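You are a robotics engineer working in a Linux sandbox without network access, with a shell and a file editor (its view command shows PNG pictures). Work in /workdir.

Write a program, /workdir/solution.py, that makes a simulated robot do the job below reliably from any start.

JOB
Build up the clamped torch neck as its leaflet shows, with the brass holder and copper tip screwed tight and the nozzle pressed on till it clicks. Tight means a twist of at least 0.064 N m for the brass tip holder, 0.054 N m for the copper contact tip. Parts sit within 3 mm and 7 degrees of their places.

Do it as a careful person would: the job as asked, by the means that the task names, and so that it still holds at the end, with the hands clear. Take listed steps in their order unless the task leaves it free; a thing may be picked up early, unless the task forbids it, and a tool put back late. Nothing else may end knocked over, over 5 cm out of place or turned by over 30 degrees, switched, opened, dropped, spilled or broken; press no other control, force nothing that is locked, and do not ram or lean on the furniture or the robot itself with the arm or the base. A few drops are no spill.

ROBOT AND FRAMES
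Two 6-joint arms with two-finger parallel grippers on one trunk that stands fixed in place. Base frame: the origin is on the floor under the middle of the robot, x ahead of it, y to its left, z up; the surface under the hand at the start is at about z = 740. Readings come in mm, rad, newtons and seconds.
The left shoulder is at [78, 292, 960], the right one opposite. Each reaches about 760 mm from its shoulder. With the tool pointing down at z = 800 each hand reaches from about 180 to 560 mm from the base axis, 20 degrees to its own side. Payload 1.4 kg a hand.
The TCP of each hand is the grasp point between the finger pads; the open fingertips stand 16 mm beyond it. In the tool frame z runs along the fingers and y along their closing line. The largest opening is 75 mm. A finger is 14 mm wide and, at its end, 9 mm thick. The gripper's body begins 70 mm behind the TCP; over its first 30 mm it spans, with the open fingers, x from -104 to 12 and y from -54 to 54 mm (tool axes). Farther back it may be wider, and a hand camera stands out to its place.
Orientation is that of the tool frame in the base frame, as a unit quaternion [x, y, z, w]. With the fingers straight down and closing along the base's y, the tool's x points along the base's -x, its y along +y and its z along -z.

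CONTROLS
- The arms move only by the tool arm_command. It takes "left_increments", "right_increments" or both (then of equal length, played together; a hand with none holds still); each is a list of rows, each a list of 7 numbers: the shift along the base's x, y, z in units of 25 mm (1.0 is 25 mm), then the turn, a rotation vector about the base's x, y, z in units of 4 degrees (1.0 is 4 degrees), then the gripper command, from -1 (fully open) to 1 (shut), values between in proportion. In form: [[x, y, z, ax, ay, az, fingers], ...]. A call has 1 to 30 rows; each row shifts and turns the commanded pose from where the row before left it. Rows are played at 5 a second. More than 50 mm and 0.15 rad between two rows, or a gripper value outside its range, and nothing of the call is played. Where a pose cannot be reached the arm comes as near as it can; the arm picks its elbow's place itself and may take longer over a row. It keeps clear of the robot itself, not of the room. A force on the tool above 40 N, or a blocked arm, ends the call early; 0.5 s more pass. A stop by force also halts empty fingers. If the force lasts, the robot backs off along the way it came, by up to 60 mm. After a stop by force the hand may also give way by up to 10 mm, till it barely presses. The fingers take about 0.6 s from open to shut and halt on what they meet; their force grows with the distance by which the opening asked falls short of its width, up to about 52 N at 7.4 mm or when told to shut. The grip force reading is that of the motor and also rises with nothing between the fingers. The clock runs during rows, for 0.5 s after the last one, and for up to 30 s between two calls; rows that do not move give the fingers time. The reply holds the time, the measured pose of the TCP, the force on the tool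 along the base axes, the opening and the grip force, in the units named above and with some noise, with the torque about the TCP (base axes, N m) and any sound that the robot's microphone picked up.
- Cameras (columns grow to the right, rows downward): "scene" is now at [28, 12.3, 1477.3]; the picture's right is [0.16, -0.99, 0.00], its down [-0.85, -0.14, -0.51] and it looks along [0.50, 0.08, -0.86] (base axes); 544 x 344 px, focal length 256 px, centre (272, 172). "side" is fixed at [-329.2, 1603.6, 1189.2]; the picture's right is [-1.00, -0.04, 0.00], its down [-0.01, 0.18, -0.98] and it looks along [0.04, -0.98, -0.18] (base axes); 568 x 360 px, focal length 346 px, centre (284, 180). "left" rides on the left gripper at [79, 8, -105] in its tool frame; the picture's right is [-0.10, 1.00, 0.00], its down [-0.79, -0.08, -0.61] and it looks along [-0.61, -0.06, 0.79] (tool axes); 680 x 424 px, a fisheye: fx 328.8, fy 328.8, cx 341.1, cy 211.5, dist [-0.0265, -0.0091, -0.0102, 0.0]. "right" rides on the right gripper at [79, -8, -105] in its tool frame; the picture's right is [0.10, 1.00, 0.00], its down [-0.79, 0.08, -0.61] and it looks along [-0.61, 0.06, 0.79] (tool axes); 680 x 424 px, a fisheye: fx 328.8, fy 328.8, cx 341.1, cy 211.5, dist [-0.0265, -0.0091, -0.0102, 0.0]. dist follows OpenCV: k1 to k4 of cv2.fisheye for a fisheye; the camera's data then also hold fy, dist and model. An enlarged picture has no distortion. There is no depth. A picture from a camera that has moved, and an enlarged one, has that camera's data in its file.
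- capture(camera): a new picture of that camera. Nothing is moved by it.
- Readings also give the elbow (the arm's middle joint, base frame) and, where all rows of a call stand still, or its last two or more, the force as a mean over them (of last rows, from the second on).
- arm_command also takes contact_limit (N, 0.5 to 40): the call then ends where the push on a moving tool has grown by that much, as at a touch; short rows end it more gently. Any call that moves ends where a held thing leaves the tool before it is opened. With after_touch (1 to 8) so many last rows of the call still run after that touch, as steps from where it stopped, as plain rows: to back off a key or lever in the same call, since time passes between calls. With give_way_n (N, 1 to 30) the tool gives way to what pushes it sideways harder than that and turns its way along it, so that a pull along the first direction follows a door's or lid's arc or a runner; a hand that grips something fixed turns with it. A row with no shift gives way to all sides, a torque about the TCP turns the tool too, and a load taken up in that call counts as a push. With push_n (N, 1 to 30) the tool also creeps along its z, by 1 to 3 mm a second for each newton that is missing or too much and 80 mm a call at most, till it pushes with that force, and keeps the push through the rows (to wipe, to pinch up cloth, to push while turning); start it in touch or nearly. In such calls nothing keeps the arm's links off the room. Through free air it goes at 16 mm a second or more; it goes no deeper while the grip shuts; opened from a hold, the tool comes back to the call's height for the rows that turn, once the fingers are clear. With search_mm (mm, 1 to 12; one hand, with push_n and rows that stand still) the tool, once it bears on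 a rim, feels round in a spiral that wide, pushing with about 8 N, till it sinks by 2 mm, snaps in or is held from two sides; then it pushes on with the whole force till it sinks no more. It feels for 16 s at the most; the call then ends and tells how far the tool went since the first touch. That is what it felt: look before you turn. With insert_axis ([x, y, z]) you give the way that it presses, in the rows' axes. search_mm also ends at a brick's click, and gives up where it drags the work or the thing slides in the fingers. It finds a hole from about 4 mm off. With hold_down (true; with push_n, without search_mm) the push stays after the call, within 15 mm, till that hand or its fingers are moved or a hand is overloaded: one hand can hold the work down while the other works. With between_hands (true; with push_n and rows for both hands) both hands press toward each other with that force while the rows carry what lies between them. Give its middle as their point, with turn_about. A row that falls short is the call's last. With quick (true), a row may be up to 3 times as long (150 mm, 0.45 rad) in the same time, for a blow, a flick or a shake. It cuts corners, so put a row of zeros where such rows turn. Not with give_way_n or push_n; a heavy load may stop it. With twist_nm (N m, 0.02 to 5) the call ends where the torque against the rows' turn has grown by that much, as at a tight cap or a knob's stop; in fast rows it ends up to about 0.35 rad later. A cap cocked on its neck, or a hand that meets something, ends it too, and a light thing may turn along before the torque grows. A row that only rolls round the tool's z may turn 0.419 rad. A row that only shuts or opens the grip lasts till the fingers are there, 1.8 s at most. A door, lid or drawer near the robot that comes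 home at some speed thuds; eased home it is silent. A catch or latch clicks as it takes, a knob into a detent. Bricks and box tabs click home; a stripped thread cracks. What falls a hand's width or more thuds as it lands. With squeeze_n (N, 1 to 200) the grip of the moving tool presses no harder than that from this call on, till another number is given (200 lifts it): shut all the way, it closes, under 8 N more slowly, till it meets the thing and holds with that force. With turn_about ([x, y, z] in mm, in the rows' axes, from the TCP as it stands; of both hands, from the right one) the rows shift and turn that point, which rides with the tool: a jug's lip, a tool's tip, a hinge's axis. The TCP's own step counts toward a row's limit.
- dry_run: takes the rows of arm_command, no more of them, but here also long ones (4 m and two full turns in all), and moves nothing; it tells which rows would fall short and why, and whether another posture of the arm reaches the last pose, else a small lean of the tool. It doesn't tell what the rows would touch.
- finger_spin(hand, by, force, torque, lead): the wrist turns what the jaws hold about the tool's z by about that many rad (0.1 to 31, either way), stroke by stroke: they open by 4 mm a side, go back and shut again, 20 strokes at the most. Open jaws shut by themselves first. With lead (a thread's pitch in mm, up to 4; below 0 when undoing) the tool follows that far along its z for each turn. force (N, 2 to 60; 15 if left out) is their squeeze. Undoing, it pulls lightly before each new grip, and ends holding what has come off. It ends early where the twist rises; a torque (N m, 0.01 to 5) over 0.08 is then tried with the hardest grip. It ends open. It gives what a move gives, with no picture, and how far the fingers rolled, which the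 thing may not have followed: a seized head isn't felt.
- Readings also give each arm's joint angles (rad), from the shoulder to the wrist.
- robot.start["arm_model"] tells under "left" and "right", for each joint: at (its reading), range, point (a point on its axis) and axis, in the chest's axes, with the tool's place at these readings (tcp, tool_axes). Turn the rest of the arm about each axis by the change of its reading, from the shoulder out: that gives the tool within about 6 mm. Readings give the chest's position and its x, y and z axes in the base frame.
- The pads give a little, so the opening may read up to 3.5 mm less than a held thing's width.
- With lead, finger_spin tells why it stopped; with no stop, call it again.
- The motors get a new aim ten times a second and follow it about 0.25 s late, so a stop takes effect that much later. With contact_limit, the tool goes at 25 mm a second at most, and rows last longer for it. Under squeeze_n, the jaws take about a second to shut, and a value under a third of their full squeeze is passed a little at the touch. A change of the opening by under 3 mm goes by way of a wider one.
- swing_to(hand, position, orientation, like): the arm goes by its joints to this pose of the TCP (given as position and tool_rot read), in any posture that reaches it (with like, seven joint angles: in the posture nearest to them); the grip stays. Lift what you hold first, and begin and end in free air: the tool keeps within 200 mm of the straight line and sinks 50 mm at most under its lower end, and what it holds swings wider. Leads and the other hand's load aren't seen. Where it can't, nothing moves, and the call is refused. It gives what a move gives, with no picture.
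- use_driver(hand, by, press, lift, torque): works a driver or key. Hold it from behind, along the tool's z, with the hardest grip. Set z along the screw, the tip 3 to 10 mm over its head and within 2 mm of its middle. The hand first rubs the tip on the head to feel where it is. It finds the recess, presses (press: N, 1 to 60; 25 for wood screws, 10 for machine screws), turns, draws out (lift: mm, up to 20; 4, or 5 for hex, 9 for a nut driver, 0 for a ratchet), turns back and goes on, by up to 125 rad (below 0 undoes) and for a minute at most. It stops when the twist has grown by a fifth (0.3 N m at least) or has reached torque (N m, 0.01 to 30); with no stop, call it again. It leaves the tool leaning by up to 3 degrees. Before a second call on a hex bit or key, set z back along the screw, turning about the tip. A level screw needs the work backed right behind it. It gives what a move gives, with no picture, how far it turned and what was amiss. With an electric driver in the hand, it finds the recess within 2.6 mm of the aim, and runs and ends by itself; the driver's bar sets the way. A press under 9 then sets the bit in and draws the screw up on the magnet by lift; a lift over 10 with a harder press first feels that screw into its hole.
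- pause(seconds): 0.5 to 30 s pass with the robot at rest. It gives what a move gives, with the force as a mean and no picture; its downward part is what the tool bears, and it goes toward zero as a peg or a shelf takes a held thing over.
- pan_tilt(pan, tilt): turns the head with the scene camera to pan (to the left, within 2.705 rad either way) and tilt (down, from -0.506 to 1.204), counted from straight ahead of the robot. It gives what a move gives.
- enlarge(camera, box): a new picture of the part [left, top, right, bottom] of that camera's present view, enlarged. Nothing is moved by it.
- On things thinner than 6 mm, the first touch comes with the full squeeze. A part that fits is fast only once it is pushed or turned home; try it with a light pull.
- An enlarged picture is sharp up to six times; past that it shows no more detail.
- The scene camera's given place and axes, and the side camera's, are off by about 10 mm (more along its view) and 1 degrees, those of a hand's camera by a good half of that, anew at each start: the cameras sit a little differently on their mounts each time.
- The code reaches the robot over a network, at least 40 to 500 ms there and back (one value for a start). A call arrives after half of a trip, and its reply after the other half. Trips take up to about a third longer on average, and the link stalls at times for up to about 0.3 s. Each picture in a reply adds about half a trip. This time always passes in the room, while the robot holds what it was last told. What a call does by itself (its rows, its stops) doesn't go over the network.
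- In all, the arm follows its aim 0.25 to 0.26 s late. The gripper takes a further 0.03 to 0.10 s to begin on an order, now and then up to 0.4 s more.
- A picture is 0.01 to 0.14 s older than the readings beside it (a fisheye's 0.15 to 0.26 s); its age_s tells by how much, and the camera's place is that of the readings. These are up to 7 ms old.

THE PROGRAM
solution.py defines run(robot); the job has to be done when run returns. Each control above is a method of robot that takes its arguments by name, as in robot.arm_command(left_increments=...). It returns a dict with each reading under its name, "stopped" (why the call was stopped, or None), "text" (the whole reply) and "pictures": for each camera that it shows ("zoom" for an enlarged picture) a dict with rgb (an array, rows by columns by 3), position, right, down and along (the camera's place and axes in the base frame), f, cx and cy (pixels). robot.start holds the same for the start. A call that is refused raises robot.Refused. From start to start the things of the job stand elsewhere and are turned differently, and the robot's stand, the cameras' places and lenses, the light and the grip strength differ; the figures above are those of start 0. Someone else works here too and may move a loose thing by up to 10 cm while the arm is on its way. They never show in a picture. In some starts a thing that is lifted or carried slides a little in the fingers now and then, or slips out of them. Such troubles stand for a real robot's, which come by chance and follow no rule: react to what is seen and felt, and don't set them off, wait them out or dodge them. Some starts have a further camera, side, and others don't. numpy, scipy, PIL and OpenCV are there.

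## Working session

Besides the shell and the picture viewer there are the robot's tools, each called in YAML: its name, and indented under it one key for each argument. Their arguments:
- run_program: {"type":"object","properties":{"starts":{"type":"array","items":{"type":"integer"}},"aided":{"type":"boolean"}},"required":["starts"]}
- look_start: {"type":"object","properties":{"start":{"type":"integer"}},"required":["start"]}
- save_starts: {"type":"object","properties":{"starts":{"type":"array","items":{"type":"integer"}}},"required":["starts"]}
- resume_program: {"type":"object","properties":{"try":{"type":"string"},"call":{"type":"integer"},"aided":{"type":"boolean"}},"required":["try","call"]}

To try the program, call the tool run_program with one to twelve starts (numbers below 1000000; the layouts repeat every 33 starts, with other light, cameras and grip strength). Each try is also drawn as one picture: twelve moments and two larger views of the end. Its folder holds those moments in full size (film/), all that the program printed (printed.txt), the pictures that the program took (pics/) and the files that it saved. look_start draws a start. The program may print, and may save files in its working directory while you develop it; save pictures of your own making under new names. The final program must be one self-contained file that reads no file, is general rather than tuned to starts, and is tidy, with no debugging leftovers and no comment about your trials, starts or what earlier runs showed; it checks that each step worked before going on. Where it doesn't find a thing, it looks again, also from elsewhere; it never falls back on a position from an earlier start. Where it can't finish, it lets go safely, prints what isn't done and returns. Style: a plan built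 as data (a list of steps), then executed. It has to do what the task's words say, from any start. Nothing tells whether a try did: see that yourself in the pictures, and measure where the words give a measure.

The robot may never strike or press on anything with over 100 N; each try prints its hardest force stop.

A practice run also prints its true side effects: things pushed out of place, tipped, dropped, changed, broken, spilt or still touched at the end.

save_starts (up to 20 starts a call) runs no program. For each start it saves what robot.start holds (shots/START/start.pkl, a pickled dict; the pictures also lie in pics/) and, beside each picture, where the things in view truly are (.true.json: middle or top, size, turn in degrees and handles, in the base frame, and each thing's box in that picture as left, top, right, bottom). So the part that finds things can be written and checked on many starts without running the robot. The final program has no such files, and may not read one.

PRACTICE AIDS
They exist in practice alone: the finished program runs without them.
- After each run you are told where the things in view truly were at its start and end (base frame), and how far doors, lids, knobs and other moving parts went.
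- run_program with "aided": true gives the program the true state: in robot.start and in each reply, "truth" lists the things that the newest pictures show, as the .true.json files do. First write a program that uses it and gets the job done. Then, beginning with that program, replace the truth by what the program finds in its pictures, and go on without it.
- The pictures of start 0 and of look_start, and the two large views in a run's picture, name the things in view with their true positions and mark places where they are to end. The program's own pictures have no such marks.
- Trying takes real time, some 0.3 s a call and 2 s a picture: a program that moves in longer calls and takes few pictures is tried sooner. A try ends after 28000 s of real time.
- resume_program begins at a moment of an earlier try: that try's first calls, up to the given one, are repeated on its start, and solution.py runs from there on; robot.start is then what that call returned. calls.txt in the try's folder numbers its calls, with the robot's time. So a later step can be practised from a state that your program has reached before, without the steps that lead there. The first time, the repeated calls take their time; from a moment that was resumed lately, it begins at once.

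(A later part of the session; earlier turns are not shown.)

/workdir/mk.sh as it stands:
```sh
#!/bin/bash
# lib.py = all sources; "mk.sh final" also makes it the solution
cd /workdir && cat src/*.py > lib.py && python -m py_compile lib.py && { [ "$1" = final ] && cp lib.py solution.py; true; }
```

```bash
cd /workdir && cat src/k_work.py src/l_job.py; cat devrun.py
```

```text
# ---------------------------------------------------------------- handling the parts

# Where a part is aimed at each try to put it on, in mm forwards and to the left
AIMS = ((0, 0), (-1.5, 0), (0, 1.2), (0, -1.2), (1.5, 0), (-3, 0), (-1, 2.2), (-1, -2.2), (3, 0), (0, 0))
SEATED = 1.3    # how far over its seat a part that is home may seem to be


def pick_up(arms, arm, part, grasp, place):
    """Looks at a part from close by, grips it and lifts it; gives where to set it down on the way, if need be."""
    arm.shift = np.zeros(3)
    try:
        for _ in range(3):
            arm.opening = grasp.opening
            arm.travel(grasp.hover)
            sight_loose(arm, part, 16)
            former, (_, grasp, place) = grasp, plan_fetch(arms, part, [arm], grasp.hand)
            if angle_between(former.hand, grasp.hand) < 20 * DEG:
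                break
        else:
            raise Trouble(f"it is not clear how the {part.name} lies")
    finally:
        part.tried.append(grasp.hand)
    part.pose, arm.opening = grasp.foot, grasp.opening
    arm.line(grasp.hover, 8, trim=0.5)
    arm.line(backed(grasp.hand, CLOSE_LOOK), 6, trim=0.5)
    sight_loose(arm, part, 5)
    arm.line(backed(grasp.hand, 5), 3, trim=0.5)
    arm.settle(grasp.hand, 2)
    if part.width < 15 and abs(part.pose[2, 2]) < 0.1:
        arm.touch_down(grasp.hand, 10, 0.0)
    arm.shut(FULL_SQUEEZE)
    arm.load, arm.hold, part.pose, part.lifted = part, inverse(grasp.hand) @ part.pose, None, True
    arm.line(raised(grasp.hand, 35), 6, trim=0.5)
    measure_hold(arm)
    return place


def set_down(arm, place):
    """Lowers the held part at a place till the table takes it, and leaves it there."""
    part, arm.shift = arm.load, np.zeros(3)
    arm.travel(raised(place.hand, 35))
    if not arm.holds(part):
        raise Trouble(f"the {part.name} is no longer between the fingers")
    see_hold(arm)
    R = (place.hand @ arm.hold)[:3, :3]
    place.foot = frame(place.foot[:3, 3], swing(R[:, 2], place.foot[:3, 2]) @ R)
    place.hand = place.foot @ inverse(arm.hold)
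    arm.settle(raised(place.hand, 12), 4)
    arm.touch_down(place.hand, 14, 0.5)
    arm.open(place.opening)
    part.pose = frame(place.foot[:3, 3], part.level(place.foot[:3, :3]))
    arm.withdraw(backed(arm.aim, 10 + np.linalg.norm(difference(place.hover, place.hand)[:3])))


def check_hold(arm):
    """Makes sure that the held part can be put on as it lies in the fingers; gives the frame to do it in."""
    reach, base = stance(arm, arm.load, arm.hold)
    if reach < 0 or purchase(arm.load, inverse(arm.hold)) < 2:
        raise Trouble(f"the {arm.load.name} lies badly in the fingers")
    return base


def take_bearings(arm):
    sight_neck(arm)
    measure_hold(arm)
    check_hold(arm)


def put_on(arm):
    """Feels the held part on to the neck, lowers it till it rests and lets go."""
    part, bench, arm.shift = arm.load, arm.bench, np.zeros(3)
    base = check_hold(arm)

    def at(forward, height, tilt=0.0, left=0.0):
        return poised(arm.hold, base @ frame([forward, left, part.mouth + height], rotation([0, -tilt * DEG, 0])))

    def foot():
        return (inverse(base) @ arm.pose @ arm.hold)[:3, 3] - part.mouth * UP

    arm.travel(at(0, bench.summit + 20 - part.mouth))
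    for height in (bench.summit + 8 - part.mouth, 9):
        take_bearings(arm)
        arm.line(at(0, height), 4, trim=0.5)
    rest = part.loose - part.mouth
    for ahead, left in AIMS:
        way = np.add(part.way, [ahead, 0, 0])
        arm.line(at(*way[0] + [0, 4, 0], left), 3, trim=0.5)
        take_bearings(arm)
        arm.line(at(*way[0], left), 1.2, trim=np.array([0.5, 0.5, 0.9, 0.5, 0.5, 0.5]))
        arm.follow([at(*key, left) for a, b in zip(way, way[1:])
                    for key in np.linspace(a, b, int(max(abs(b - a) / [1.2, 1.2, 2.5])) + 2)[1:]])
        if foot()[2] < way[-1, 1] / 2 + 0.5 and np.hypot(*foot()[:2]) < 5:
            arm.follow([at(0, height) for height in np.linspace(way[-1, 1], rest, int(abs(rest - way[-1, 1]) / 2) + 2)])
            measure_hold(arm)
            if foot()[2] < min(rest + 5, rest / 2):
                break
        forward, left, _ = foot()
        arm.line(at(forward, 8, 0, left), 2)
    else:
        raise Trouble(f"the {part.name} does not go on")
    part.pose = spun(heading((arm.pose @ arm.hold)[:3, 0]), bench.top + part.loose * UP)
    part.mounted = True
    arm.open(2 * part.radius + 14)
    arm.withdraw(backed(arm.aim, 45))
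    sight_mounted(arm, part)


class Wrench:
    """A hand at a part on the neck; it turns about the neck's axis, and angles count from the middle of its sweep."""
    STROKE, PITCH = 60 * DEG, 1.0

    def __init__(self, arm, part, higher, leans, sweep):
        self.arm, self.part, self.sweep, self.low = arm, part, sweep, part.low + higher
        self.height, self.angle, self.opening = part.pose[2, 3] - arm.bench.top[2], 0.0, 2 * part.radius + 12
        arm.opening, arm.shift = self.opening, np.zeros(3)
        body, found = hand_spheres(30, arm.chain.sign)[FINGER_SPHERES:], []
        for (rank, self.lean), turn in product(enumerate(leans), np.arange(-20, 21, 10) * DEG):
            self.centre = arm.outward(arm.bench.top) + turn
            hands = [self.hand(angle) for angle in (-sweep, 0, sweep)]
            room = min(arm.bench.clearance(placed(body, hand)) for hand in hands)
            merit = min(arm.reach(*hands), 0.13, (room - 6) / 50) - rank / 100 - abs(turn) / 100
            found.append((merit, self.lean, self.centre))
        _, self.lean, self.centre = max(found)

    def hand(self, angle, down=0.0):
        foot = frame(self.arm.bench.top + (self.height - down) * UP)
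        return foot @ grip(self.centre + angle, self.lean * DEG, self.low)

    def come_near(self):
        goal = self.hand(self.angle)
        if angle_between(self.arm.aim, goal) > 5 * DEG or np.linalg.norm(difference(self.arm.aim, goal)[:3]) > 55:
            self.arm.travel(backed(goal, 45))

    def sight(self):
        """Measures the part, and leaves the open fingers round it; gives how far it is over its seat."""
        self.come_near()
        self.height = sight_mounted(self.arm, self.part)
        self.come_near()
        self.arm.line(self.hand(self.angle), 6, trim=0.5)
        return self.height - self.part.seat

    def turn(self, angle, down=0.0, trim=0.0):
        angles = np.linspace(self.angle, angle, int(abs(angle - self.angle) / (7.6 * DEG)) + 2)[1:]
        self.angle = angle
        self.arm.follow([self.hand(step, down) for step in angles], trim)

    def shut(self, squeeze):
        self.arm.shut(squeeze)
        if not self.arm.holds(self.part):
            raise Trouble(f"the fingers have missed the {self.part.name}")

    def stroke(self, start, squeeze, length=STROKE, pieces=1, give=np.inf):
        """Grips, turns clockwise and opens; gives the twists felt, and whether the jaws were forced apart by give."""
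        self.turn(start, trim=0.5)
        if squeeze:
            self.shut(squeeze)
        narrowest, twists = self.arm.gap, []
        for angle in np.linspace(start, max(start - length, -self.sweep), pieces + 1)[1:]:
            self.turn(angle, down=1.5)
            lever = (self.arm.pose[:3, 3] - self.arm.bench.top) / 1000
            twists.append(self.arm.read("wrist_torque")[2] + np.cross(lever, self.arm.read("force"))[2])
            narrowest = min(narrowest, self.arm.gap)
            if forced := self.arm.gap > narrowest + give:
                break
        if squeeze:
            self.arm.open(self.opening)
            self.height = max(self.part.seat, self.height - self.PITCH * (start - self.angle) / (2 * np.pi))
        return twists, forced

    def leave(self):
        self.arm.withdraw(backed(self.arm.aim, 45))


def screw_by_flats(arm, part):
    """Screws a hexagon on till it forces the jaws apart and no longer follows them, which takes over 0.1 N m.

    Both its ends look alike, but only one takes the stud: the other slips right down over it and turns freely."""
    wrench, before, free_strokes = Wrench(arm, part, 0, (45, 50, 55, 60), 40 * DEG), None, 0
    for _ in range(10):
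        left, yaw = wrench.sight(), heading(part.pose[:3, 0])
        if before is not None and abs(wrapped(yaw - before, 60 * DEG)) < 5 * DEG and left < SEATED:
            return wrench.leave()
        if left < SEATED and free_strokes >= 16:
            part.pose, part.mounted, part.end_known = part.end_for_end(part.pose), False, True
            raise Trouble(f"the {part.name} is upside down")
        start = wrapped(yaw + 20 * DEG - wrench.centre, 60 * DEG) + 10 * DEG
        for count in range(12 if left > 3 else 8):
            near_seat = wrench.height < part.seat + SEATED
            _, forced = wrench.stroke(start, 20, pieces=4 if near_seat else 1, give=0.5)
            if forced and near_seat:
                break
            start = wrench.angle + wrench.STROKE
        before = yaw if forced and count == 0 else None
        free_strokes = free_strokes + count + 1 if left < SEATED and not forced else 0
    raise Trouble(f"the {part.name} does not come tight")


def screw_by_friction(arm, part, tight):
    """Screws a round part down to its seat, till the hardest grip slips on it at more than the twist called tight."""
    wrench = Wrench(arm, part, 3, (45, 50, 55, 60), 30 * DEG)
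    left = wrench.sight()
    for _ in range(6):
        for _ in range(int(6 * max(left, 0) / wrench.PITCH) + 2):
            wrench.stroke(30 * DEG, FULL_SQUEEZE)
        if wrench.sight() < SEATED:
            gripping, idle = ([wrench.stroke(18 * DEG, squeeze, 36 * DEG, 3)[0] for _ in range(4)]
                              for squeeze in (FULL_SQUEEZE, 0))
            twist = np.mean(gripping, 0).max() - np.mean(idle)
            print(f"The {part.name} resists a twist of {twist:.3f} N m.")
            if twist > tight:
                return wrench.leave()
        left = wrench.height - part.seat
    raise Trouble(f"the {part.name} does not come tight")


def press_home(arm, part):
    """Pushes a part straight down, harder and harder, till it clicks."""
    wrench = Wrench(arm, part, 8, (35, 40, 45, 50, 55, 60), 0.0)
    for _ in range(4):
        left = wrench.sight()
        if left < (2 if "snap" in arm.link.heard else 0.6):
            return wrench.leave()
        wrench.shut(FULL_SQUEEZE)
        start, sunk = arm.pose[2, 3], 0.0
        for force in np.arange(2, 31, 1.5):
            arm.push(wrench.hand(0, sunk), -force * UP)
            sunk = start - arm.pose[2, 3]
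            if "snap" in arm.link.heard or sunk > left + 6:
                break
        arm.line(wrench.hand(0, sunk), 4)
        arm.open(wrench.opening)
        part.pose = raised(part.pose, -min(sunk, left))
    raise Trouble(f"the {part.name} does not click home")


# ---------------------------------------------------------------- the job

HOOK_ON = ((-3.5, 4, 15), (-3.5, -1.5, 15), (-0.5, -3, 15), (1.5, -4, 14), (1, -6.5, 6), (0.3, -9, 1))
SLIDE_IN = ((-3, 3, 0), (-3, -1.5, 0), (-1.5, -3.5, 0), (1, -4, 0), (0, -6, 0))
HOOK_OVER = ((-2.5, 4, 10), (-2.5, -1.2, 10), (-0.5, -2.5, 10), (1.5, -3.5, 9), (1, -6.5, 4), (0.3, -9, 1))


def torch_parts():
    """The parts, those that are easiest to tell in a picture first."""
    return [
        Part("insulator ring", RING, 29, 12, (0, 12), 1.2, (0.83, 0.14), True, 0, -28, -28, HOOK_ON),
        Part("copper contact tip", TIP, 10, 34, (8, 27), 11, (0.56, 0.46), False, 26, 21, 18, SLIDE_IN),
        Part("brass tip holder", HOLDER, 12, 26, (0, 26), 9, (0.17, 0.65), True, 7.85, 3, 0, SLIDE_IN),
        Part("nozzle", NOZZLE, 27, 76, (0, 54), 16, None, False, 24, -5, -16, HOOK_OVER),
        Part("gas diffuser", DIFFUSER, 20, 24, (0, 24), 4, (0.03, 0.06), True, 26, 0, 0, HOOK_ON)]


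class Job:
    """The robot at the bench."""
    LIKELY, SURE = 0.55, 0.72   # merits of a find
    NEAR, WIDE = (range(-260, 0, 80), range(-300, 200, 80)), (range(-260, 160, 80), range(-620, 280, 80))

    def __init__(self, robot):
        self.link, self.bench = Link(robot), Bench(torch_parts())
        self.head, self.arms = Head(self.link), [Arm(self.link, side, self.bench) for side in ("left", "right")]

    def rise(self):
        for arm in self.arms:
            arm.rise()

    def survey(self):
        """Finds the neck, and then the parts."""
        bench, head = self.bench, self.head
        for point in (None, [500, 0, TABLE], [400, 450, TABLE], [400, -450, TABLE]):
            for guess in clamp_guesses(head.glance(point)):
                head.glance(carry(guess, [-90, -50, -NECK_HEIGHT]))
                fit = fit_clamp(head.study(carry(guess, list(product((-70, 70), (-200, 60), (-150, 30))))), guess)
                if fit.score > 0.7:
                    head.error = levelling(head.wide, fit.pose)
                    bench.neck = head.error @ fit.pose
                    self.arms.sort(key=lambda arm: np.linalg.norm(bench.top - arm.chain.shoulder))
                    return self.look_over(self.NEAR)
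        raise Trouble("the clamped neck is not in sight")

    def look_over(self, area):
        """Finds the peg board and the loose parts in an area, with the head; gives the merit of each find."""
        bench, places, merits = self.bench, self.bench.spots(*area), {}
        self.head.glance()
        view = self.head.study(np.vstack([places + corner for corner in product((-50, 50), (-50, 50), (0, 60))]))
        board = find_board(view, bench.neck)
        bench.board = bench.board if board is None else board
        finder = Finder(view, bench, 80, 0.7)
        for part in bench.parts:
            if not part.mounted:
                merits[part], pose = finder.find(part, places)
                if merits[part] > (self.LIKELY if part.pose is None else self.SURE):
                    part.pose = pose
        return merits

    def search(self, part):
        """Looks for a lost part with the head, then on the neck, then from above with the hands' cameras."""
        self.rest()
        best = self.look_over(self.WIDE)[part], part.pose
        if best[0] > self.SURE:
            return
        part.pose = None
        if part.lifted and seek_on_neck(self.take(self.arms[0]), part):
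            return
        spots = list(self.bench.spots((-20, -180), (-40, 140, -220, -400)))
        for spot in ([] if best[1] is None else [np.r_[part.middle(best[1])[:2], TABLE]]) + spots:
            if best[0] <= self.SURE:
                best = max(best, self.look_down(part, spot), key=lambda find: find[0])
        if best[0] <= self.LIKELY:
            raise Trouble(f"the {part.name} is nowhere to be seen")
        part.pose = best[1]

    def look_down(self, part, spot):
        """The best (merit, pose) of a part round a spot on the table, as the nearer hand's camera sees it."""
        arm = self.take(min(self.arms, key=lambda arm: np.linalg.norm(spot - arm.chain.shoulder)))
        arm.shift, beyond = np.zeros(3), carry(spun(arm.outward(spot), spot), [80, 0, 0])
        if not any(face(arm, beyond, 0, lean, 190) for lean in (-10, 10, 30)):
            return 0.0, None
        places = spot + list(product(range(-100, 101, 40), range(-100, 101, 40), (0,)))
        return Finder(arm.look(places, 20), self.bench, 40, 5.0).find(part, places)

    def rest(self, but=None):
        for arm in self.arms:
            if arm is not but:
                arm.rest()

    def take(self, arm):
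        """Makes an arm ready for work, with the other one out of its way."""
        self.rest(but=arm)
        if not arm.calibrated:
            calibrate(arm)
        return arm

    def mount(self, part):
        """Fetches a part, changing the grip on the table if need be, and puts it on the neck."""
        for _ in range(3):
            if part.pose is None:
                self.search(part)
            if part.mounted:
                return
            arm, grasp, place = plan_fetch(self.arms, part, self.arms)
            place = pick_up(self.arms, self.take(arm), part, grasp, place)
            if place is None:
                return put_on(arm)
            set_down(arm, place)
        raise Trouble(f"no good grip has been found on the {part.name}")

    def recover(self):
        """After trouble, gets the hands empty and clear."""
        for arm in self.arms:
            if arm.load is not None and arm.holds(arm.load):
                arm.withdraw(raised(arm.aim, 40))
                place = resting_place(arm, arm.load, arm.hold)
                if place is None:
                    raise Trouble(f"there is no place to put the {arm.load.name} down")
                set_down(arm, place)
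            elif abs(arm.q - RAISED)[1:].max() > 0.1:
                arm.open(max(arm.opening, arm.gap + 12))
                arm.withdraw(backed(arm.aim, 40))

    def let_go(self):
        if self.bench.neck is not None:
            self.recover()
            self.rest()

    def do(self, name, fasten=None, *arguments):
        part = next(part for part in self.bench.parts if part.name == name)
        if not part.mounted:
            self.mount(part)
        if fasten:
            fasten(self.take(self.arms[0]), part, *arguments)

    def attempt(self, action, *arguments):
        """Carries out a step, beginning anew after trouble; gives whether it was done."""
        for count in range(8):
            try:
                if count and self.bench.neck is not None:
                    self.recover()
                action(self, *arguments)
                return True
            except (Trouble, ArithmeticError, LookupError, ValueError, cv2.error) as trouble:
                print(f"Trouble: {trouble}.")
        return False


PLAN = [
    ("raise the arms out of the head's view", Job.rise),
    ("find the neck and the parts", Job.survey),
    ("slide the insulator ring over the neck", Job.do, "insulator ring"),
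    ("set the brass tip holder on the stud", Job.do, "brass tip holder"),
    ("screw the brass tip holder tight", Job.do, "brass tip holder", screw_by_flats),
    ("slide the gas diffuser over the holder", Job.do, "gas diffuser"),
    ("set the copper contact tip in the holder", Job.do, "copper contact tip"),
    ("screw the copper contact tip tight", Job.do, "copper contact tip", screw_by_friction, 0.054),
    ("slide the nozzle over the tip", Job.do, "nozzle"),
    ("press the nozzle on till it clicks", Job.do, "nozzle", press_home),
    ("take the hands away", Job.rest)]


def run(robot):
    job = Job(robot)
    for index, (words, *step) in enumerate(PLAN):
        if not job.attempt(*step):
            job.attempt(Job.let_go)
            print("Not done:", "; ".join(step[0] for step in PLAN[index:]))
            return
        print("Done:", words)
"""Development wrapper: logs what lib does. solution.py = 'from devrun import *'."""
from dbg import *
import sys,lib,time,builtins,traceback
IMS=[];S={'n':0,'job':None,'t0':time.time()}
LOG=open('log.txt','w') if os.getcwd()!='/workdir' else None
def log(*a):
    j=S['job'];print('[%d %.0fs]'%(S['n'],j.link.readings['time'] if j else 0),*a,file=LOG,flush=True)
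def both(*a): builtins.print(*a);log(*a)
lib.print=lambda *a:(log if str(a[0]).startswith('Done') else both)(*a)
def wrap(owner,name,after=None,before=None):
    f=getattr(owner,name)
    def g(*a,**k):
        if before: before(*a,**k)
        r=f(*a,**k)
        if after: after(r,*a,**k)
        return r
    setattr(owner,name,g)
def tr(part):
    t=truth(S['job'].link,part.name);return t and (t['centre'],t['yaw'],t['tilt'],t['foot_top_z'])
def keep(tag,view,items):
    im=np.ascontiguousarray(draw(view,items));im=cv2.resize(im,None,fx=.5,fy=.5,interpolation=cv2.INTER_AREA)
    cv2.putText(im,'%d %s'%(S['n'],tag),(2,12),0,.4,(255,255,0));os.makedirs('ims',exist_ok=True);Image.fromarray(im).save('ims/%04d.png'%S['n'])
def counted(self,control,**k):
    S['n']+=1
wrap(lib.Link,'call',before=counted,after=lambda r,self,control,**k:[log('  !!',control,l) for l in r['text'].split('\n') if l.startswith(('heard','stopped')) or 'fall short' in l or 'out of reach' in l])
wrap(lib.Arm,'look',lambda v,*a,**k:S.update(view=v))
wrap(lib.Arm,'learn',before=lambda arm,v,f:(log('  neck',arm.side[0],dd(f.pose,arm.bench.neck),'%.2f'%f.score,f.count),keep('neck %.2f'%f.score,v,[(arm.bench.stack(1),f.pose)])))
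wrap(lib,'sight_neck',lambda r,arm,*a,**k:r or (log('  NECK NOT SEEN'),keep('NO neck',S['view'],[(NECK,arm.bench.neck)])))
wrap(lib.Arm,'find_fingers',lambda r,arm:(log('  fingers',r,dd(arm.fingers,frame())),keep('fingers',S['view'],[(Fingers(arm.gap),S['view'].pose@inverse(arm.mount)@arm.fingers)])))
wrap(lib,'see_part',lambda f,arm,part,pose,*a:(log('  see',part.name,'held' if arm.load else 'on' if part.mounted else 'loose',dd(f.pose,pose),'%.2f'%f.score,f.count,'| rel',f.pose[:3,3]-arm.bench.top,'gap',arm.gap,tr(part)),keep('%s %.2f'%(part.name[-6:],f.score),S['view'],[(part.shape,f.pose)])))
def desc(arm,g,part):
    h=inverse(g.foot)@g.hand;lean=np.degrees(np.arctan2(-h[2,0],-h[2,2]));tips=carry(h,FINGERTIP)
    return f"{arm.side[0]} c{g.cost:.0f} l{lean:.0f} lo{tips[:,2].min():.0f} o{g.opening-2*part.radius:.0f} p{purchase(part,h):.0f} {show(g.hand)}"
wrap(lib,'plan_fetch',lambda r,arms,part,*a:log(' plan',part.name,desc(r[0],r[1],part),r[2] and 'RELAY '+show(r[2].foot)))
def foot(arm):
    top=arm.bench.top;Rr=rotation(-arm.outward(top)*UP);P=arm.pose@arm.hold
    return np.r_[Rr@(P[:3,3]-top),np.degrees((Rr@P[:3,2])[:2])]
wrap(lib.Arm,'follow',lambda r,arm,poses,*a,**k:arm.load and np.linalg.norm(foot(arm)[:2])<15 and log('   foot',foot(arm),'miss',dd(arm.pose,poses[-1])[:3],'F',arm.read('force')))
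wrap(lib.Arm,'shut',lambda r,arm,sq:S.get('w') or log('  shut gap',arm.gap,arm.read('grasp_force'),'miss',dd(arm.pose,arm.aim)[:3],'F',arm.read('force')))
wrap(lib.Arm,'settle',lambda r,arm,goal,*a:log('  settled',dd(arm.pose,goal)[:3],'F',arm.read('force')))
wrap(lib.Arm,'touch_down',lambda r,arm,goal,*a:log('  touched',dd(arm.pose,goal)[:3],'F',arm.read('force')))
wrap(lib.Arm,'travel',lambda r,arm,*a:log('  travel',arm.side[0],arm.q,'shift',arm.shift))
wrap(lib.Job,'look_over',lambda r,job,*a:[log(' found',p.name,p.pose is not None and (p.middle(p.pose),round(tilt_of(p.pose)/DEG)),tr(p)) for p in job.bench.parts if not p.mounted])
wrap(lib.Finder,'find',lambda r,F,part,*a:log('  merit',part.name,'%.2f'%r[0]))
wrap(lib.Wrench,'stroke',lambda r,w,start,*a,**k:(S.update(w=0),log('  stroke %.0f..%.0f'%(start/DEG,w.angle/DEG),np.array(r[0]),r[1],np.array(S['g']),'miss',S['m'])),lambda *a,**k:S.update(w=1,g=[]))
wrap(lib.Wrench,'turn',lambda r,w,*a,**k:S.get('w') and (S['g'].append(w.arm.gap),S.update(m=dd(w.arm.pose,w.arm.aim)[:3])))
wrap(lib.Arm,'push',lambda r,arm,pose,f:log('  push',-f[2],'z %.1f'%(arm.pose[2,3]-arm.bench.top[2]),dd(arm.pose,pose),'F',arm.read('force')))
wrap(lib.Wrench,'__init__',lambda r,w,*a,**k:log(' wrench lean',w.lean))
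wrap(lib.Job,'__init__',lambda r,job,robot:S.update(job=job))
def snapshot(job,*step):
    k=[tuple(s[1:]) for s in lib.PLAN].index(step) if step in [tuple(s[1:]) for s in lib.PLAN] else 99
    r,w=job.link.robot,getattr(job.head,'wide',None);job.link.robot=job.head.wide=None
    ids={id(getattr(lib,n)):n for n in('NECK','RING','HOLDER','DIFFUSER','TIP','NOZZLE')}
    class P(pickle.Pickler):
        def persistent_id(s,o): return ids.get(id(o))
    P(open('step%d.pkl'%k,'wb')).dump((job.link,job,S['n']));job.link.robot,job.head.wide=r,w
    log('STEP',k,'real %.0f'%(time.time()-S['t0']))
wrap(lib.Job,'attempt',before=snapshot)
_play=lib.Arm.play
def play(arm,aims,*a,**k):
    if arm.load is not None and arm.load.name in S.get('drop',[]) and len(aims)>9:
        S['drop'].remove(arm.load.name);rng=np.random.default_rng(int(arm.link.readings['time']*10))
        _play(arm,aims[:rng.integers(1,len(aims)-2)]);o=arm.opening;arm.opening=arm.gap+6
        log('DROP',arm.load.name,carry(inverse(arm.bench.neck),arm.pose[:3,3])+143*UP)
        _play(arm,[arm.asked]*4);arm.opening=o;_play(arm,[arm.asked]*4)
        raise Trouble('test drop')
    return _play(arm,aims,*a,**k)
lib.Arm.play=play
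def shown(*a):
    if sys.exc_info()[0] not in (None,Trouble): log(traceback.format_exc())
    (log if str(a[0]).startswith('Done') or 'test drop' in a[0] else both)(*a)
lib.print=shown
def run(robot,resume=None,steps=None,drop=()):
    S['drop']=[NAMES[n].replace('conical ','') for n in drop]
    if resume:
        link,job,S['n']=load(resume,robot);S['job']=job
        for a in job.arms: a.steady,a.random=False,np.random.default_rng(0)
        for p,new in zip(job.bench.parts,torch_parts()): p.way,p.low,p.letdowns=new.way,new.low,getattr(p,'letdowns',[])
    else: job=lib.Job(robot)
    try:
        for k in steps or range(len(lib.PLAN)):
            if not job.attempt(*lib.PLAN[k][1:]):
                both('NOT DONE',lib.PLAN[k][0]);job.attempt(lib.Job.let_go);return
        both('ALL DONE real %.0f s, %d calls'%(time.time()-S['t0'],S['n']))
    except Exception: both(traceback.format_exc())
```

```bash
cd /workdir && ./mk.sh && cp dev.sol solution.py && cat lg.sh && ls runs | tail -15 && df -h /workdir | tail -1
```

```text
#!/bin/bash
# lg.sh START [from to] [grep pattern]: part of the last log of that start (or of the run folder given)
f=/workdir/runs/$1/log.txt; [ -f $f ] || f=$(ls /workdir/runs/*_start$1/log.txt | tail -1)
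awk -v a=${2:-0} -v b=${3:-99999} '{n=substr($1,2)+0} n>=a&&n<=b' $f | grep -v 'so far' | grep -E "${4:-.}" | sed -E 's/ +/ /g; s/\[ /[/g; s/ \]/]/g; s/\.0([],])/\1/g; s/insulator |brass tip |copper contact |gas //' | cut -c1-${W:-170}
046_start74
046_start78
047_start36
048_start20
048_start21
048_start22
048_start23
048_start24
048_start25
048_start26
048_start27
048_start28
048_start29
048_start30
048_start31
/dev/vda        252G  6.4G   75G   8% /
```

run_program:
  starts: [31,25,41,6,8,18]
  aided: true

```text
start 31: the program ran to its end; ended at 3055 s after 971 calls; force stops 0; side effects: none; picture: runs/049_start31/film.png
truly, at the start (base frame, mm): insulator ring middle [459.0, 54.0, 746.0], turned -14.0 degrees; gas diffuser middle [347.0, 173.0, 749.0], turned -45.0 degrees; brass tip holder middle [256.0, 178.0, 753.0], turned -7.0 degrees; copper contact tip middle [306.0, 183.0, 757.0], turned 64.0 degrees; conical nozzle middle [474.0, 240.0, 778.0], turned -1.0 degrees; blue peg board middle [355.0, 252.0, 753.0], turned -44.0 degrees; black power lead middle [681.0, -104.0, 746.0]; yellow control lead middle [585.0, -9.0, 745.0]; leaflet middle [605.0, 452.0, 873.0], turned -29.0 degrees
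truly, at the end (base frame, mm): insulator ring middle [447.0, 340.0, 861.0], turned -9.0 degrees; gas diffuser middle [446.0, 340.0, 895.0], turned 80.0 degrees; brass tip holder middle [446.0, 340.0, 896.0], turned 96.0 degrees; copper contact tip middle [446.0, 340.0, 918.0], turned 158.0 degrees; conical nozzle middle [418.0, 253.0, 754.0], turned -127.0 degrees
The copper contact tip resists a twist of 0.146 N m.
Trouble: the left arm stopped short: stopped in row 9 (left hand): the held thing left the tool; the commanded pose is now the measured one.
Trouble: no grip has been found for the nozzle.
Trouble: the nozzle is nowhere to be seen.
Trouble: the nozzle is nowhere to be seen.
Trouble: the nozzle is nowhere to be seen.
Trouble: the nozzle is nowhere to be seen.
Trouble: the nozzle is nowhere to be seen.
Trouble: the nozzle is nowhere to be seen.
NOT DONE slide the nozzle over the tip

start 25: the program ran to its end; ended at 853 s after 579 calls; force stops 0; side effects: none; picture: runs/049_start25/film.png
truly, at the start (base frame, mm): insulator ring middle [336.0, -94.0, 754.0], turned -91.0 degrees; gas diffuser middle [401.0, 70.0, 749.0], turned -28.0 degrees; brass tip holder middle [457.0, -173.0, 753.0], turned 97.0 degrees; copper contact tip middle [493.0, -190.0, 757.0], turned -112.0 degrees; conical nozzle middle [482.0, 14.0, 778.0], turned 48.0 degrees; yellow control lead middle [407.0, -370.0, 745.0]; yellow plug middle [523.0, -340.0, 749.0], turned -90.0 degrees; yellow plug middle [523.0, -400.0, 749.0], turned -90.0 degrees; blue peg board middle [382.0, -114.0, 753.0], turned -83.0 degrees; black power lead middle [408.0, -505.0, 746.0]; black plug middle [523.0, -475.0, 751.0], turned -90.0 degrees; black plug middle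 [523.0, -535.0, 751.0], turned -90.0 degrees; red plug middle [523.0, -610.0, 748.0], turned -90.0 degrees; leaflet middle [785.0, -66.0, 873.0], turned -95.0 degrees
truly, at the end (base frame, mm): insulator ring middle [556.0, -25.0, 861.0], turned -137.0 degrees; gas diffuser middle [556.0, -25.0, 895.0], turned -49.0 degrees; brass tip holder middle [556.0, -25.0, 896.0], turned 118.0 degrees; copper contact tip middle [556.0, -25.0, 918.0], turned -84.0 degrees; conical nozzle middle [555.0, -25.0, 905.0], turned 62.0 degrees
The copper contact tip resists a twist of 0.162 N m.
ALL DONE real 690 s, 579 calls

start 41: the program ran to its end; ended at 1045 s after 606 calls; force stops 0; side effects: none; picture: runs/049_start41/film.png
truly, at the start (base frame, mm): insulator ring middle [401.0, 63.0, 753.0], turned 15.0 degrees; gas diffuser middle [371.0, 44.0, 750.0], turned -130.0 degrees; brass tip holder middle [563.0, 71.0, 753.0], turned -97.0 degrees; copper contact tip middle [291.0, -100.0, 757.0], turned 93.0 degrees; conical nozzle middle [373.0, 113.0, 778.0], turned 114.0 degrees; yellow control lead middle [168.0, -196.0, 745.0]; yellow plug middle [271.0, -257.0, 749.0], turned -135.0 degrees; blue peg board middle [453.0, 71.0, 753.0], turned -128.0 degrees; yellow plug middle [229.0, -299.0, 749.0], turned -135.0 degrees; black plug middle [176.0, -352.0, 751.0], turned -135.0 degrees; black power lead middle [73.0, -292.0, 746.0]; black plug middle [133.0, -395.0, 751.0], turned -135.0 degrees; leaflet middle [647.0, -212.0, 873.0], turned -116.0 degrees
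truly, at the end (base frame, mm): insulator ring middle [517.0, -57.0, 861.0], turned -85.0 degrees; gas diffuser middle [516.0, -57.0, 895.0], turned -153.0 degrees; brass tip holder middle [517.0, -57.0, 896.0], turned -92.0 degrees; copper contact tip middle [517.0, -57.0, 918.0], turned -126.0 degrees; conical nozzle middle [516.0, -58.0, 905.0], turned 111.0 degrees
Trouble: the gas diffuser lies badly in the fingers.
The copper contact tip resists a twist of 0.158 N m.
ALL DONE real 811 s, 606 calls

start 6: the program ran to its end; ended at 1020 s after 611 calls; force stops 0; side effects: none; picture: runs/049_start6/film.png
truly, at the start (base frame, mm): insulator ring middle [357.0, -151.0, 754.0], turned -169.0 degrees; gas diffuser middle [309.0, 69.0, 752.0], turned -8.0 degrees; brass tip holder middle [424.0, 60.0, 753.0], turned -175.0 degrees; copper contact tip middle [339.0, -254.0, 757.0], turned 88.0 degrees; conical nozzle middle [284.0, 152.0, 778.0], turned -40.0 degrees; yellow control lead middle [357.0, -320.0, 745.0]; blue peg board middle [368.0, 16.0, 753.0], turned -92.0 degrees; yellow plug middle [473.0, -290.0, 749.0], turned -90.0 degrees; yellow plug middle [473.0, -350.0, 749.0], turned -90.0 degrees; black power lead middle [358.0, -455.0, 746.0]; black plug middle [473.0, -425.0, 751.0], turned -90.0 degrees; black plug middle [473.0, -485.0, 751.0], turned -90.0 degrees
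truly, at the end (base frame, mm): insulator ring middle [506.0, 25.0, 861.0], turned -39.0 degrees; gas diffuser middle [507.0, 25.0, 895.0], turned -108.0 degrees; brass tip holder middle [506.0, 25.0, 896.0], turned -176.0 degrees; copper contact tip middle [506.0, 25.0, 918.0], turned 131.0 degrees; conical nozzle middle [506.0, 25.0, 906.0], turned 18.0 degrees
Trouble: the insulator ring cannot be made out between the fingers.
Trouble: the right arm would meet the robot's body.
The copper contact tip resists a twist of 0.167 N m.
ALL DONE real 756 s, 611 calls

start 8: the program ran to its end; ended at 806 s after 537 calls; force stops 0; side effects: none; picture: runs/049_start8/film.png
truly, at the start (base frame, mm): insulator ring middle [401.0, 63.0, 753.0], turned 15.0 degrees; gas diffuser middle [371.0, 44.0, 750.0], turned -130.0 degrees; brass tip holder middle [563.0, 71.0, 753.0], turned -97.0 degrees; copper contact tip middle [291.0, -100.0, 757.0], turned 93.0 degrees; conical nozzle middle [373.0, 113.0, 778.0], turned 114.0 degrees; yellow plug middle [271.0, -257.0, 749.0], turned -135.0 degrees; yellow control lead middle [168.0, -196.0, 745.0]; blue peg board middle [453.0, 71.0, 753.0], turned -128.0 degrees; yellow plug middle [229.0, -299.0, 749.0], turned -135.0 degrees; black plug middle [176.0, -352.0, 751.0], turned -135.0 degrees; leaflet middle [647.0, -212.0, 873.0], turned -116.0 degrees
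truly, at the end (base frame, mm): insulator ring middle [517.0, -57.0, 861.0], turned -78.0 degrees; gas diffuser middle [516.0, -57.0, 895.0], turned -98.0 degrees; brass tip holder middle [517.0, -57.0, 896.0], turned -92.0 degrees; copper contact tip middle [517.0, -57.0, 918.0], turned 32.0 degrees; conical nozzle middle [516.0, -58.0, 906.0], turned 112.0 degrees
The copper contact tip resists a twist of 0.143 N m.
ALL DONE real 677 s, 537 calls

start 18: the program ran to its end; ended at 933 s after 534 calls; force stops 0; side effects: none; picture: runs/049_start18/film.png
truly, at the start (base frame, mm): insulator ring middle [345.0, 268.0, 746.0], turned 146.0 degrees; gas diffuser middle [283.0, -74.0, 752.0], turned -110.0 degrees; brass tip holder middle [341.0, -14.0, 746.0], turned -123.0 degrees; copper contact tip middle [464.0, 254.0, 757.0], turned 114.0 degrees; conical nozzle middle [450.0, 165.0, 778.0], turned 77.0 degrees; black plug middle [473.0, -325.0, 751.0], turned -90.0 degrees; black power lead middle [358.0, -355.0, 746.0]; yellow plug middle [473.0, -250.0, 749.0], turned -90.0 degrees; yellow control lead middle [357.0, -220.0, 745.0]; black plug middle [473.0, -385.0, 751.0], turned -90.0 degrees; yellow plug middle [473.0, -190.0, 749.0], turned -90.0 degrees; red plug middle [473.0, -460.0, 748.0], turned -90.0 degrees; blue peg board middle [383.0, 14.0, 753.0], turned -89.0 degrees
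truly, at the end (base frame, mm): insulator ring middle [506.0, 125.0, 861.0], turned 80.0 degrees; gas diffuser middle [506.0, 125.0, 895.0], turned -33.0 degrees; brass tip holder middle [506.0, 125.0, 896.0], turned 159.0 degrees; copper contact tip middle [506.0, 125.0, 918.0], turned 93.0 degrees; conical nozzle middle [506.0, 125.0, 905.0], turned 54.0 degrees
The copper contact tip resists a twist of 0.131 N m.
ALL DONE real 671 s, 534 calls
```

```bash
cd /workdir && grep -n "STEP" runs/049_start31/log.txt | head -20; ./lg.sh 31 500 700 'plan|see|Trouble|found|merit|!!|shut|STEP|travel' | head -70
```

```text
1:[0 0s] STEP 0 real 0
2:[2 8s] STEP 1 real 4
13:[17 10s] STEP 2 real 58
57:[97 160s] STEP 3 real 177
82:[136 219s] STEP 4 real 230
113:[254 430s] STEP 5 real 345
138:[295 495s] STEP 6 real 399
163:[334 552s] STEP 7 real 449
199:[467 786s] STEP 8 real 572
421:[966 3025s] STEP 99 real 3329
[503 827s] merit nozzle 0.34
[503 827s] found nozzle False ([418, 253, 754], -127, 90, [740, 767])
[505 870s] travel l [-0.1 -0.29 2.38 0.38 1.59 0.01] shift [0. 0. 0.]
[508 871s] see nozzle loose [5.47 -3.29 4.39 0.45 0.51 0.] 0.58 216 | rel [5.47 -3.29 -0.61] gap 12.1 ([418, 253, 754], -127, 90, [740, 767])
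[509 871s] see nozzle loose [-1.05 0.47 -4.57 -0.08 -0.09 -0.] 0.31 163 | rel [-1.05 0.47 19.43] gap 12.1 ([418, 253, 754], -127, 90, [740, 767])
[511 880s] travel l [0.25 -0.06 2.17 0.59 2.16 0.83] shift [0.3 -0.26 0.24]
[514 881s] see nozzle loose [1.97 2.11 13.76 1.28 -1. 0.] 0.47 174 | rel [1.97 2.11 8.76] gap 12.1 ([418, 253, 754], -127, 90, [740, 767])
[515 881s] see nozzle loose [-1.29 -0.36 -4.56 0.2 -0.12 -0.] 0.47 149 | rel [-1.29 -0.36 19.44] gap 12.1 ([418, 253, 754], -127, 90, [740, 767])
[517 890s] travel l [0.02 0.19 1.92 0.87 1.61 0.02] shift [0. 0. 0.]
[519 891s] merit nozzle 0.45
[521 924s] travel l [-0.41 0.47 1.58 1.28 1.61 0.] shift [0. 0. 0.]
[523 925s] merit nozzle 0.37
[526 958s] travel l [0.25 0.98 0.82 1.2 1.61 0.03] shift [0. 0. 0.]
[528 960s] merit nozzle 0.21
[530 990s] travel l [0.39 1.11 0.81 0.73 1.61 0.03] shift [0. 0. 0.]
[532 991s] merit nozzle 0.12
[534 1021s] travel l [0.39 0.51 1.53 1.29 1.61 0.04] shift [0. 0. 0.]
[536 1022s] merit nozzle 0.93
[536 1022s] plan nozzle l c23 l-60 lo30 o14 p3 [434.28 251.8 768.78] z[19.6 -21.25] yaw 144.2 RELAY [333.22 118.61 753.5] z[40.51 40.51] yaw 135.0
[538 1048s] travel l [-0.03 0.34 2.22 0.24 1.22 -0.59] shift [0. 0. 0.]
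[540 1050s] see nozzle loose [0.8 -0.33 -0.11 0.29 0.36 0.51] 0.80 643 | rel [-1.08 -111.11 -128.69] gap 40.9 ([418, 253, 754], -127, 90, [740, 767])
[540 1050s] Trouble: no grip has been found for the nozzle.
[545 1068s] travel l [-0. 0. 0.9 1.5 1.57 -0.01] shift [-0.59 0.6 -1.17]
[559 1068s] merit nozzle 0.34
[559 1068s] found nozzle False ([418, 253, 754], -127, 90, [740, 767])
[561 1111s] travel l [-0.09 -0.29 2.39 0.37 1.59 0.01] shift [-0.59 0.6 -1.17]
[564 1112s] see nozzle loose [-2.36 -9.64 5.25 -1.26 0.01 0.] 0.35 576 | rel [-2.36 -9.64 0.25] gap 53.2 ([418, 253, 754], -127, 90, [740, 767])
[565 1112s] see nozzle loose [-11.27 9.87 -7. -16.64 10.61 -0.89] 0.32 433 | rel [-11.27 9.87 17.] gap 53.2 ([418, 253, 754], -127, 90, [740, 767])
[567 1121s] travel l [0.25 -0.06 2.16 0.6 2.15 0.83] shift [0.18 0.41 0.39]
[570 1122s] see nozzle loose [11.35 -2.93 -15.98 -21.68 8.11 -0.75] 0.43 339 | rel [11.35 -2.93 -20.98] gap 53.2 ([418, 253, 754], -127, 90, [740, 767])
[571 1122s] see nozzle loose [-3.33 10.21 -3.62 0.3 0.14 0.] 0.32 406 | rel [-3.33 10.21 20.38] gap 53.2 ([418, 253, 754], -127, 90, [740, 767])
[573 1130s] travel l [0.02 0.2 1.91 0.88 1.61 0.03] shift [0. 0. 0.]
[575 1132s] merit nozzle 0.39
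[577 1162s] travel l [-0.41 0.47 1.58 1.29 1.61 -0.] shift [0. 0. 0.]
[579 1163s] merit nozzle 0.35
[582 1196s] travel l [0.26 0.97 0.84 1.18 1.61 0.03] shift [0. 0. 0.]
[584 1197s] merit nozzle 0.22
[586 1223s] travel l [0.38 1.12 0.79 0.74 1.61 0.03] shift [0. 0. 0.]
[588 1224s] merit nozzle 0.12
[590 1260s] travel l [0.38 0.5 1.53 1.3 1.61 0.03] shift [0. 0. 0.]
[592 1262s] merit nozzle 0.37
[594 1292s] travel l [-0.05 -0.04 2.21 1.17 1.61 0.01] shift [0. 0. 0.]
[596 1294s] merit nozzle 0.40
[599 1329s] travel l [0.54 0.66 1.39 0.94 1.61 0.04] shift [0. 0. 0.]
[601 1331s] merit nozzle 0.13
[603 1361s] travel l [0.01 -0. 0.91 1.49 1.58 0.] shift [0. 0. 0.]
[605 1368s] travel r [1. 0.59 1.04 0.99 1.58 0.] shift [0. 0. 0.]
[610 1375s] travel r [0.76 0.54 0.79 1.37 1.32 -0.63] shift [-0.97 -0.01 0.3]
[615 1385s] travel r [1.36 0.57 0.74 1.41 1.83 0.55] shift [-0.77 0.28 -0.16]
[620 1395s] travel r [0.74 0.78 0.8 0.95 1.09 -0.74] shift [-0.12 0.02 0.26]
[625 1403s] travel r [1.05 0.84 1.01 0.35 1.58 -0.06] shift [-0.96 -0.29 -0.12]
[629 1410s] travel r [0.41 0.91 0.79 1.19 1.56 -0.07] shift [0. 0. 0.]
[631 1411s] merit nozzle 0.23
[631 1411s] Trouble: the nozzle is nowhere to be seen.
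[636 1440s] travel r [0. 0.01 0.9 1.5 1.57 0.] shift [0. 0. 0.]
[650 1440s] merit nozzle 0.34
[650 1440s] found nozzle False ([418, 253, 754], -127, 90, [740, 767])
[652 1483s] travel l [-0.09 -0.29 2.39 0.37 1.6 0.01] shift [0. 0. 0.]
[655 1484s] see nozzle loose [0.53 -7.74 3.43 0.39 0.44 0.] 0.30 553 | rel [0.53 -7.74 -1.57] gap 53.2 ([418, 253, 754], -127, 90, [740, 767])
[656 1484s] see nozzle loose [-16.31 10.15 -5.97 -15.77 9.7 -0.8] 0.33 434 | rel [-16.31 10.15 18.03] gap 53.2 ([418, 253, 754], -127, 90, [740, 767])
[658 1493s] travel l [0.25 -0.06 2.17 0.6 2.16 0.83] shift [0.33 0.34 0.51]
[661 1495s] see nozzle loose [9.53 -4.23 -16.16 -21.62 8.09 -0.69] 0.44 347 | rel [9.53 -4.23 -21.16] gap 53.2 ([418, 253, 754], -127, 90, [740, 767])
[662 1495s] see nozzle loose [-2.75 10.85 -3.88 -0.77 -0.48 -0.] 0.31 398 | rel [-2.75 10.85 20.12] gap 53.2 ([418, 253, 754], -127, 90, [740, 767])
[664 1504s] travel l [0.02 0.2 1.91 0.88 1.61 0.02] shift [0. 0. 0.]
[666 1505s] merit nozzle 0.39
[668 1535s] travel l [-0.41 0.46 1.59 1.28 1.61 0.01] shift [0. 0. 0.]
[670 1536s] merit nozzle 0.36
[673 1567s] travel l [0.25 0.97 0.83 1.19 1.61 0.03] shift [0. 0. 0.]
[675 1568s] merit nozzle 0.22
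[677 1595s] travel l [0.38 1.12 0.78 0.74 1.61 0.03] shift [0. 0. 0.]
```

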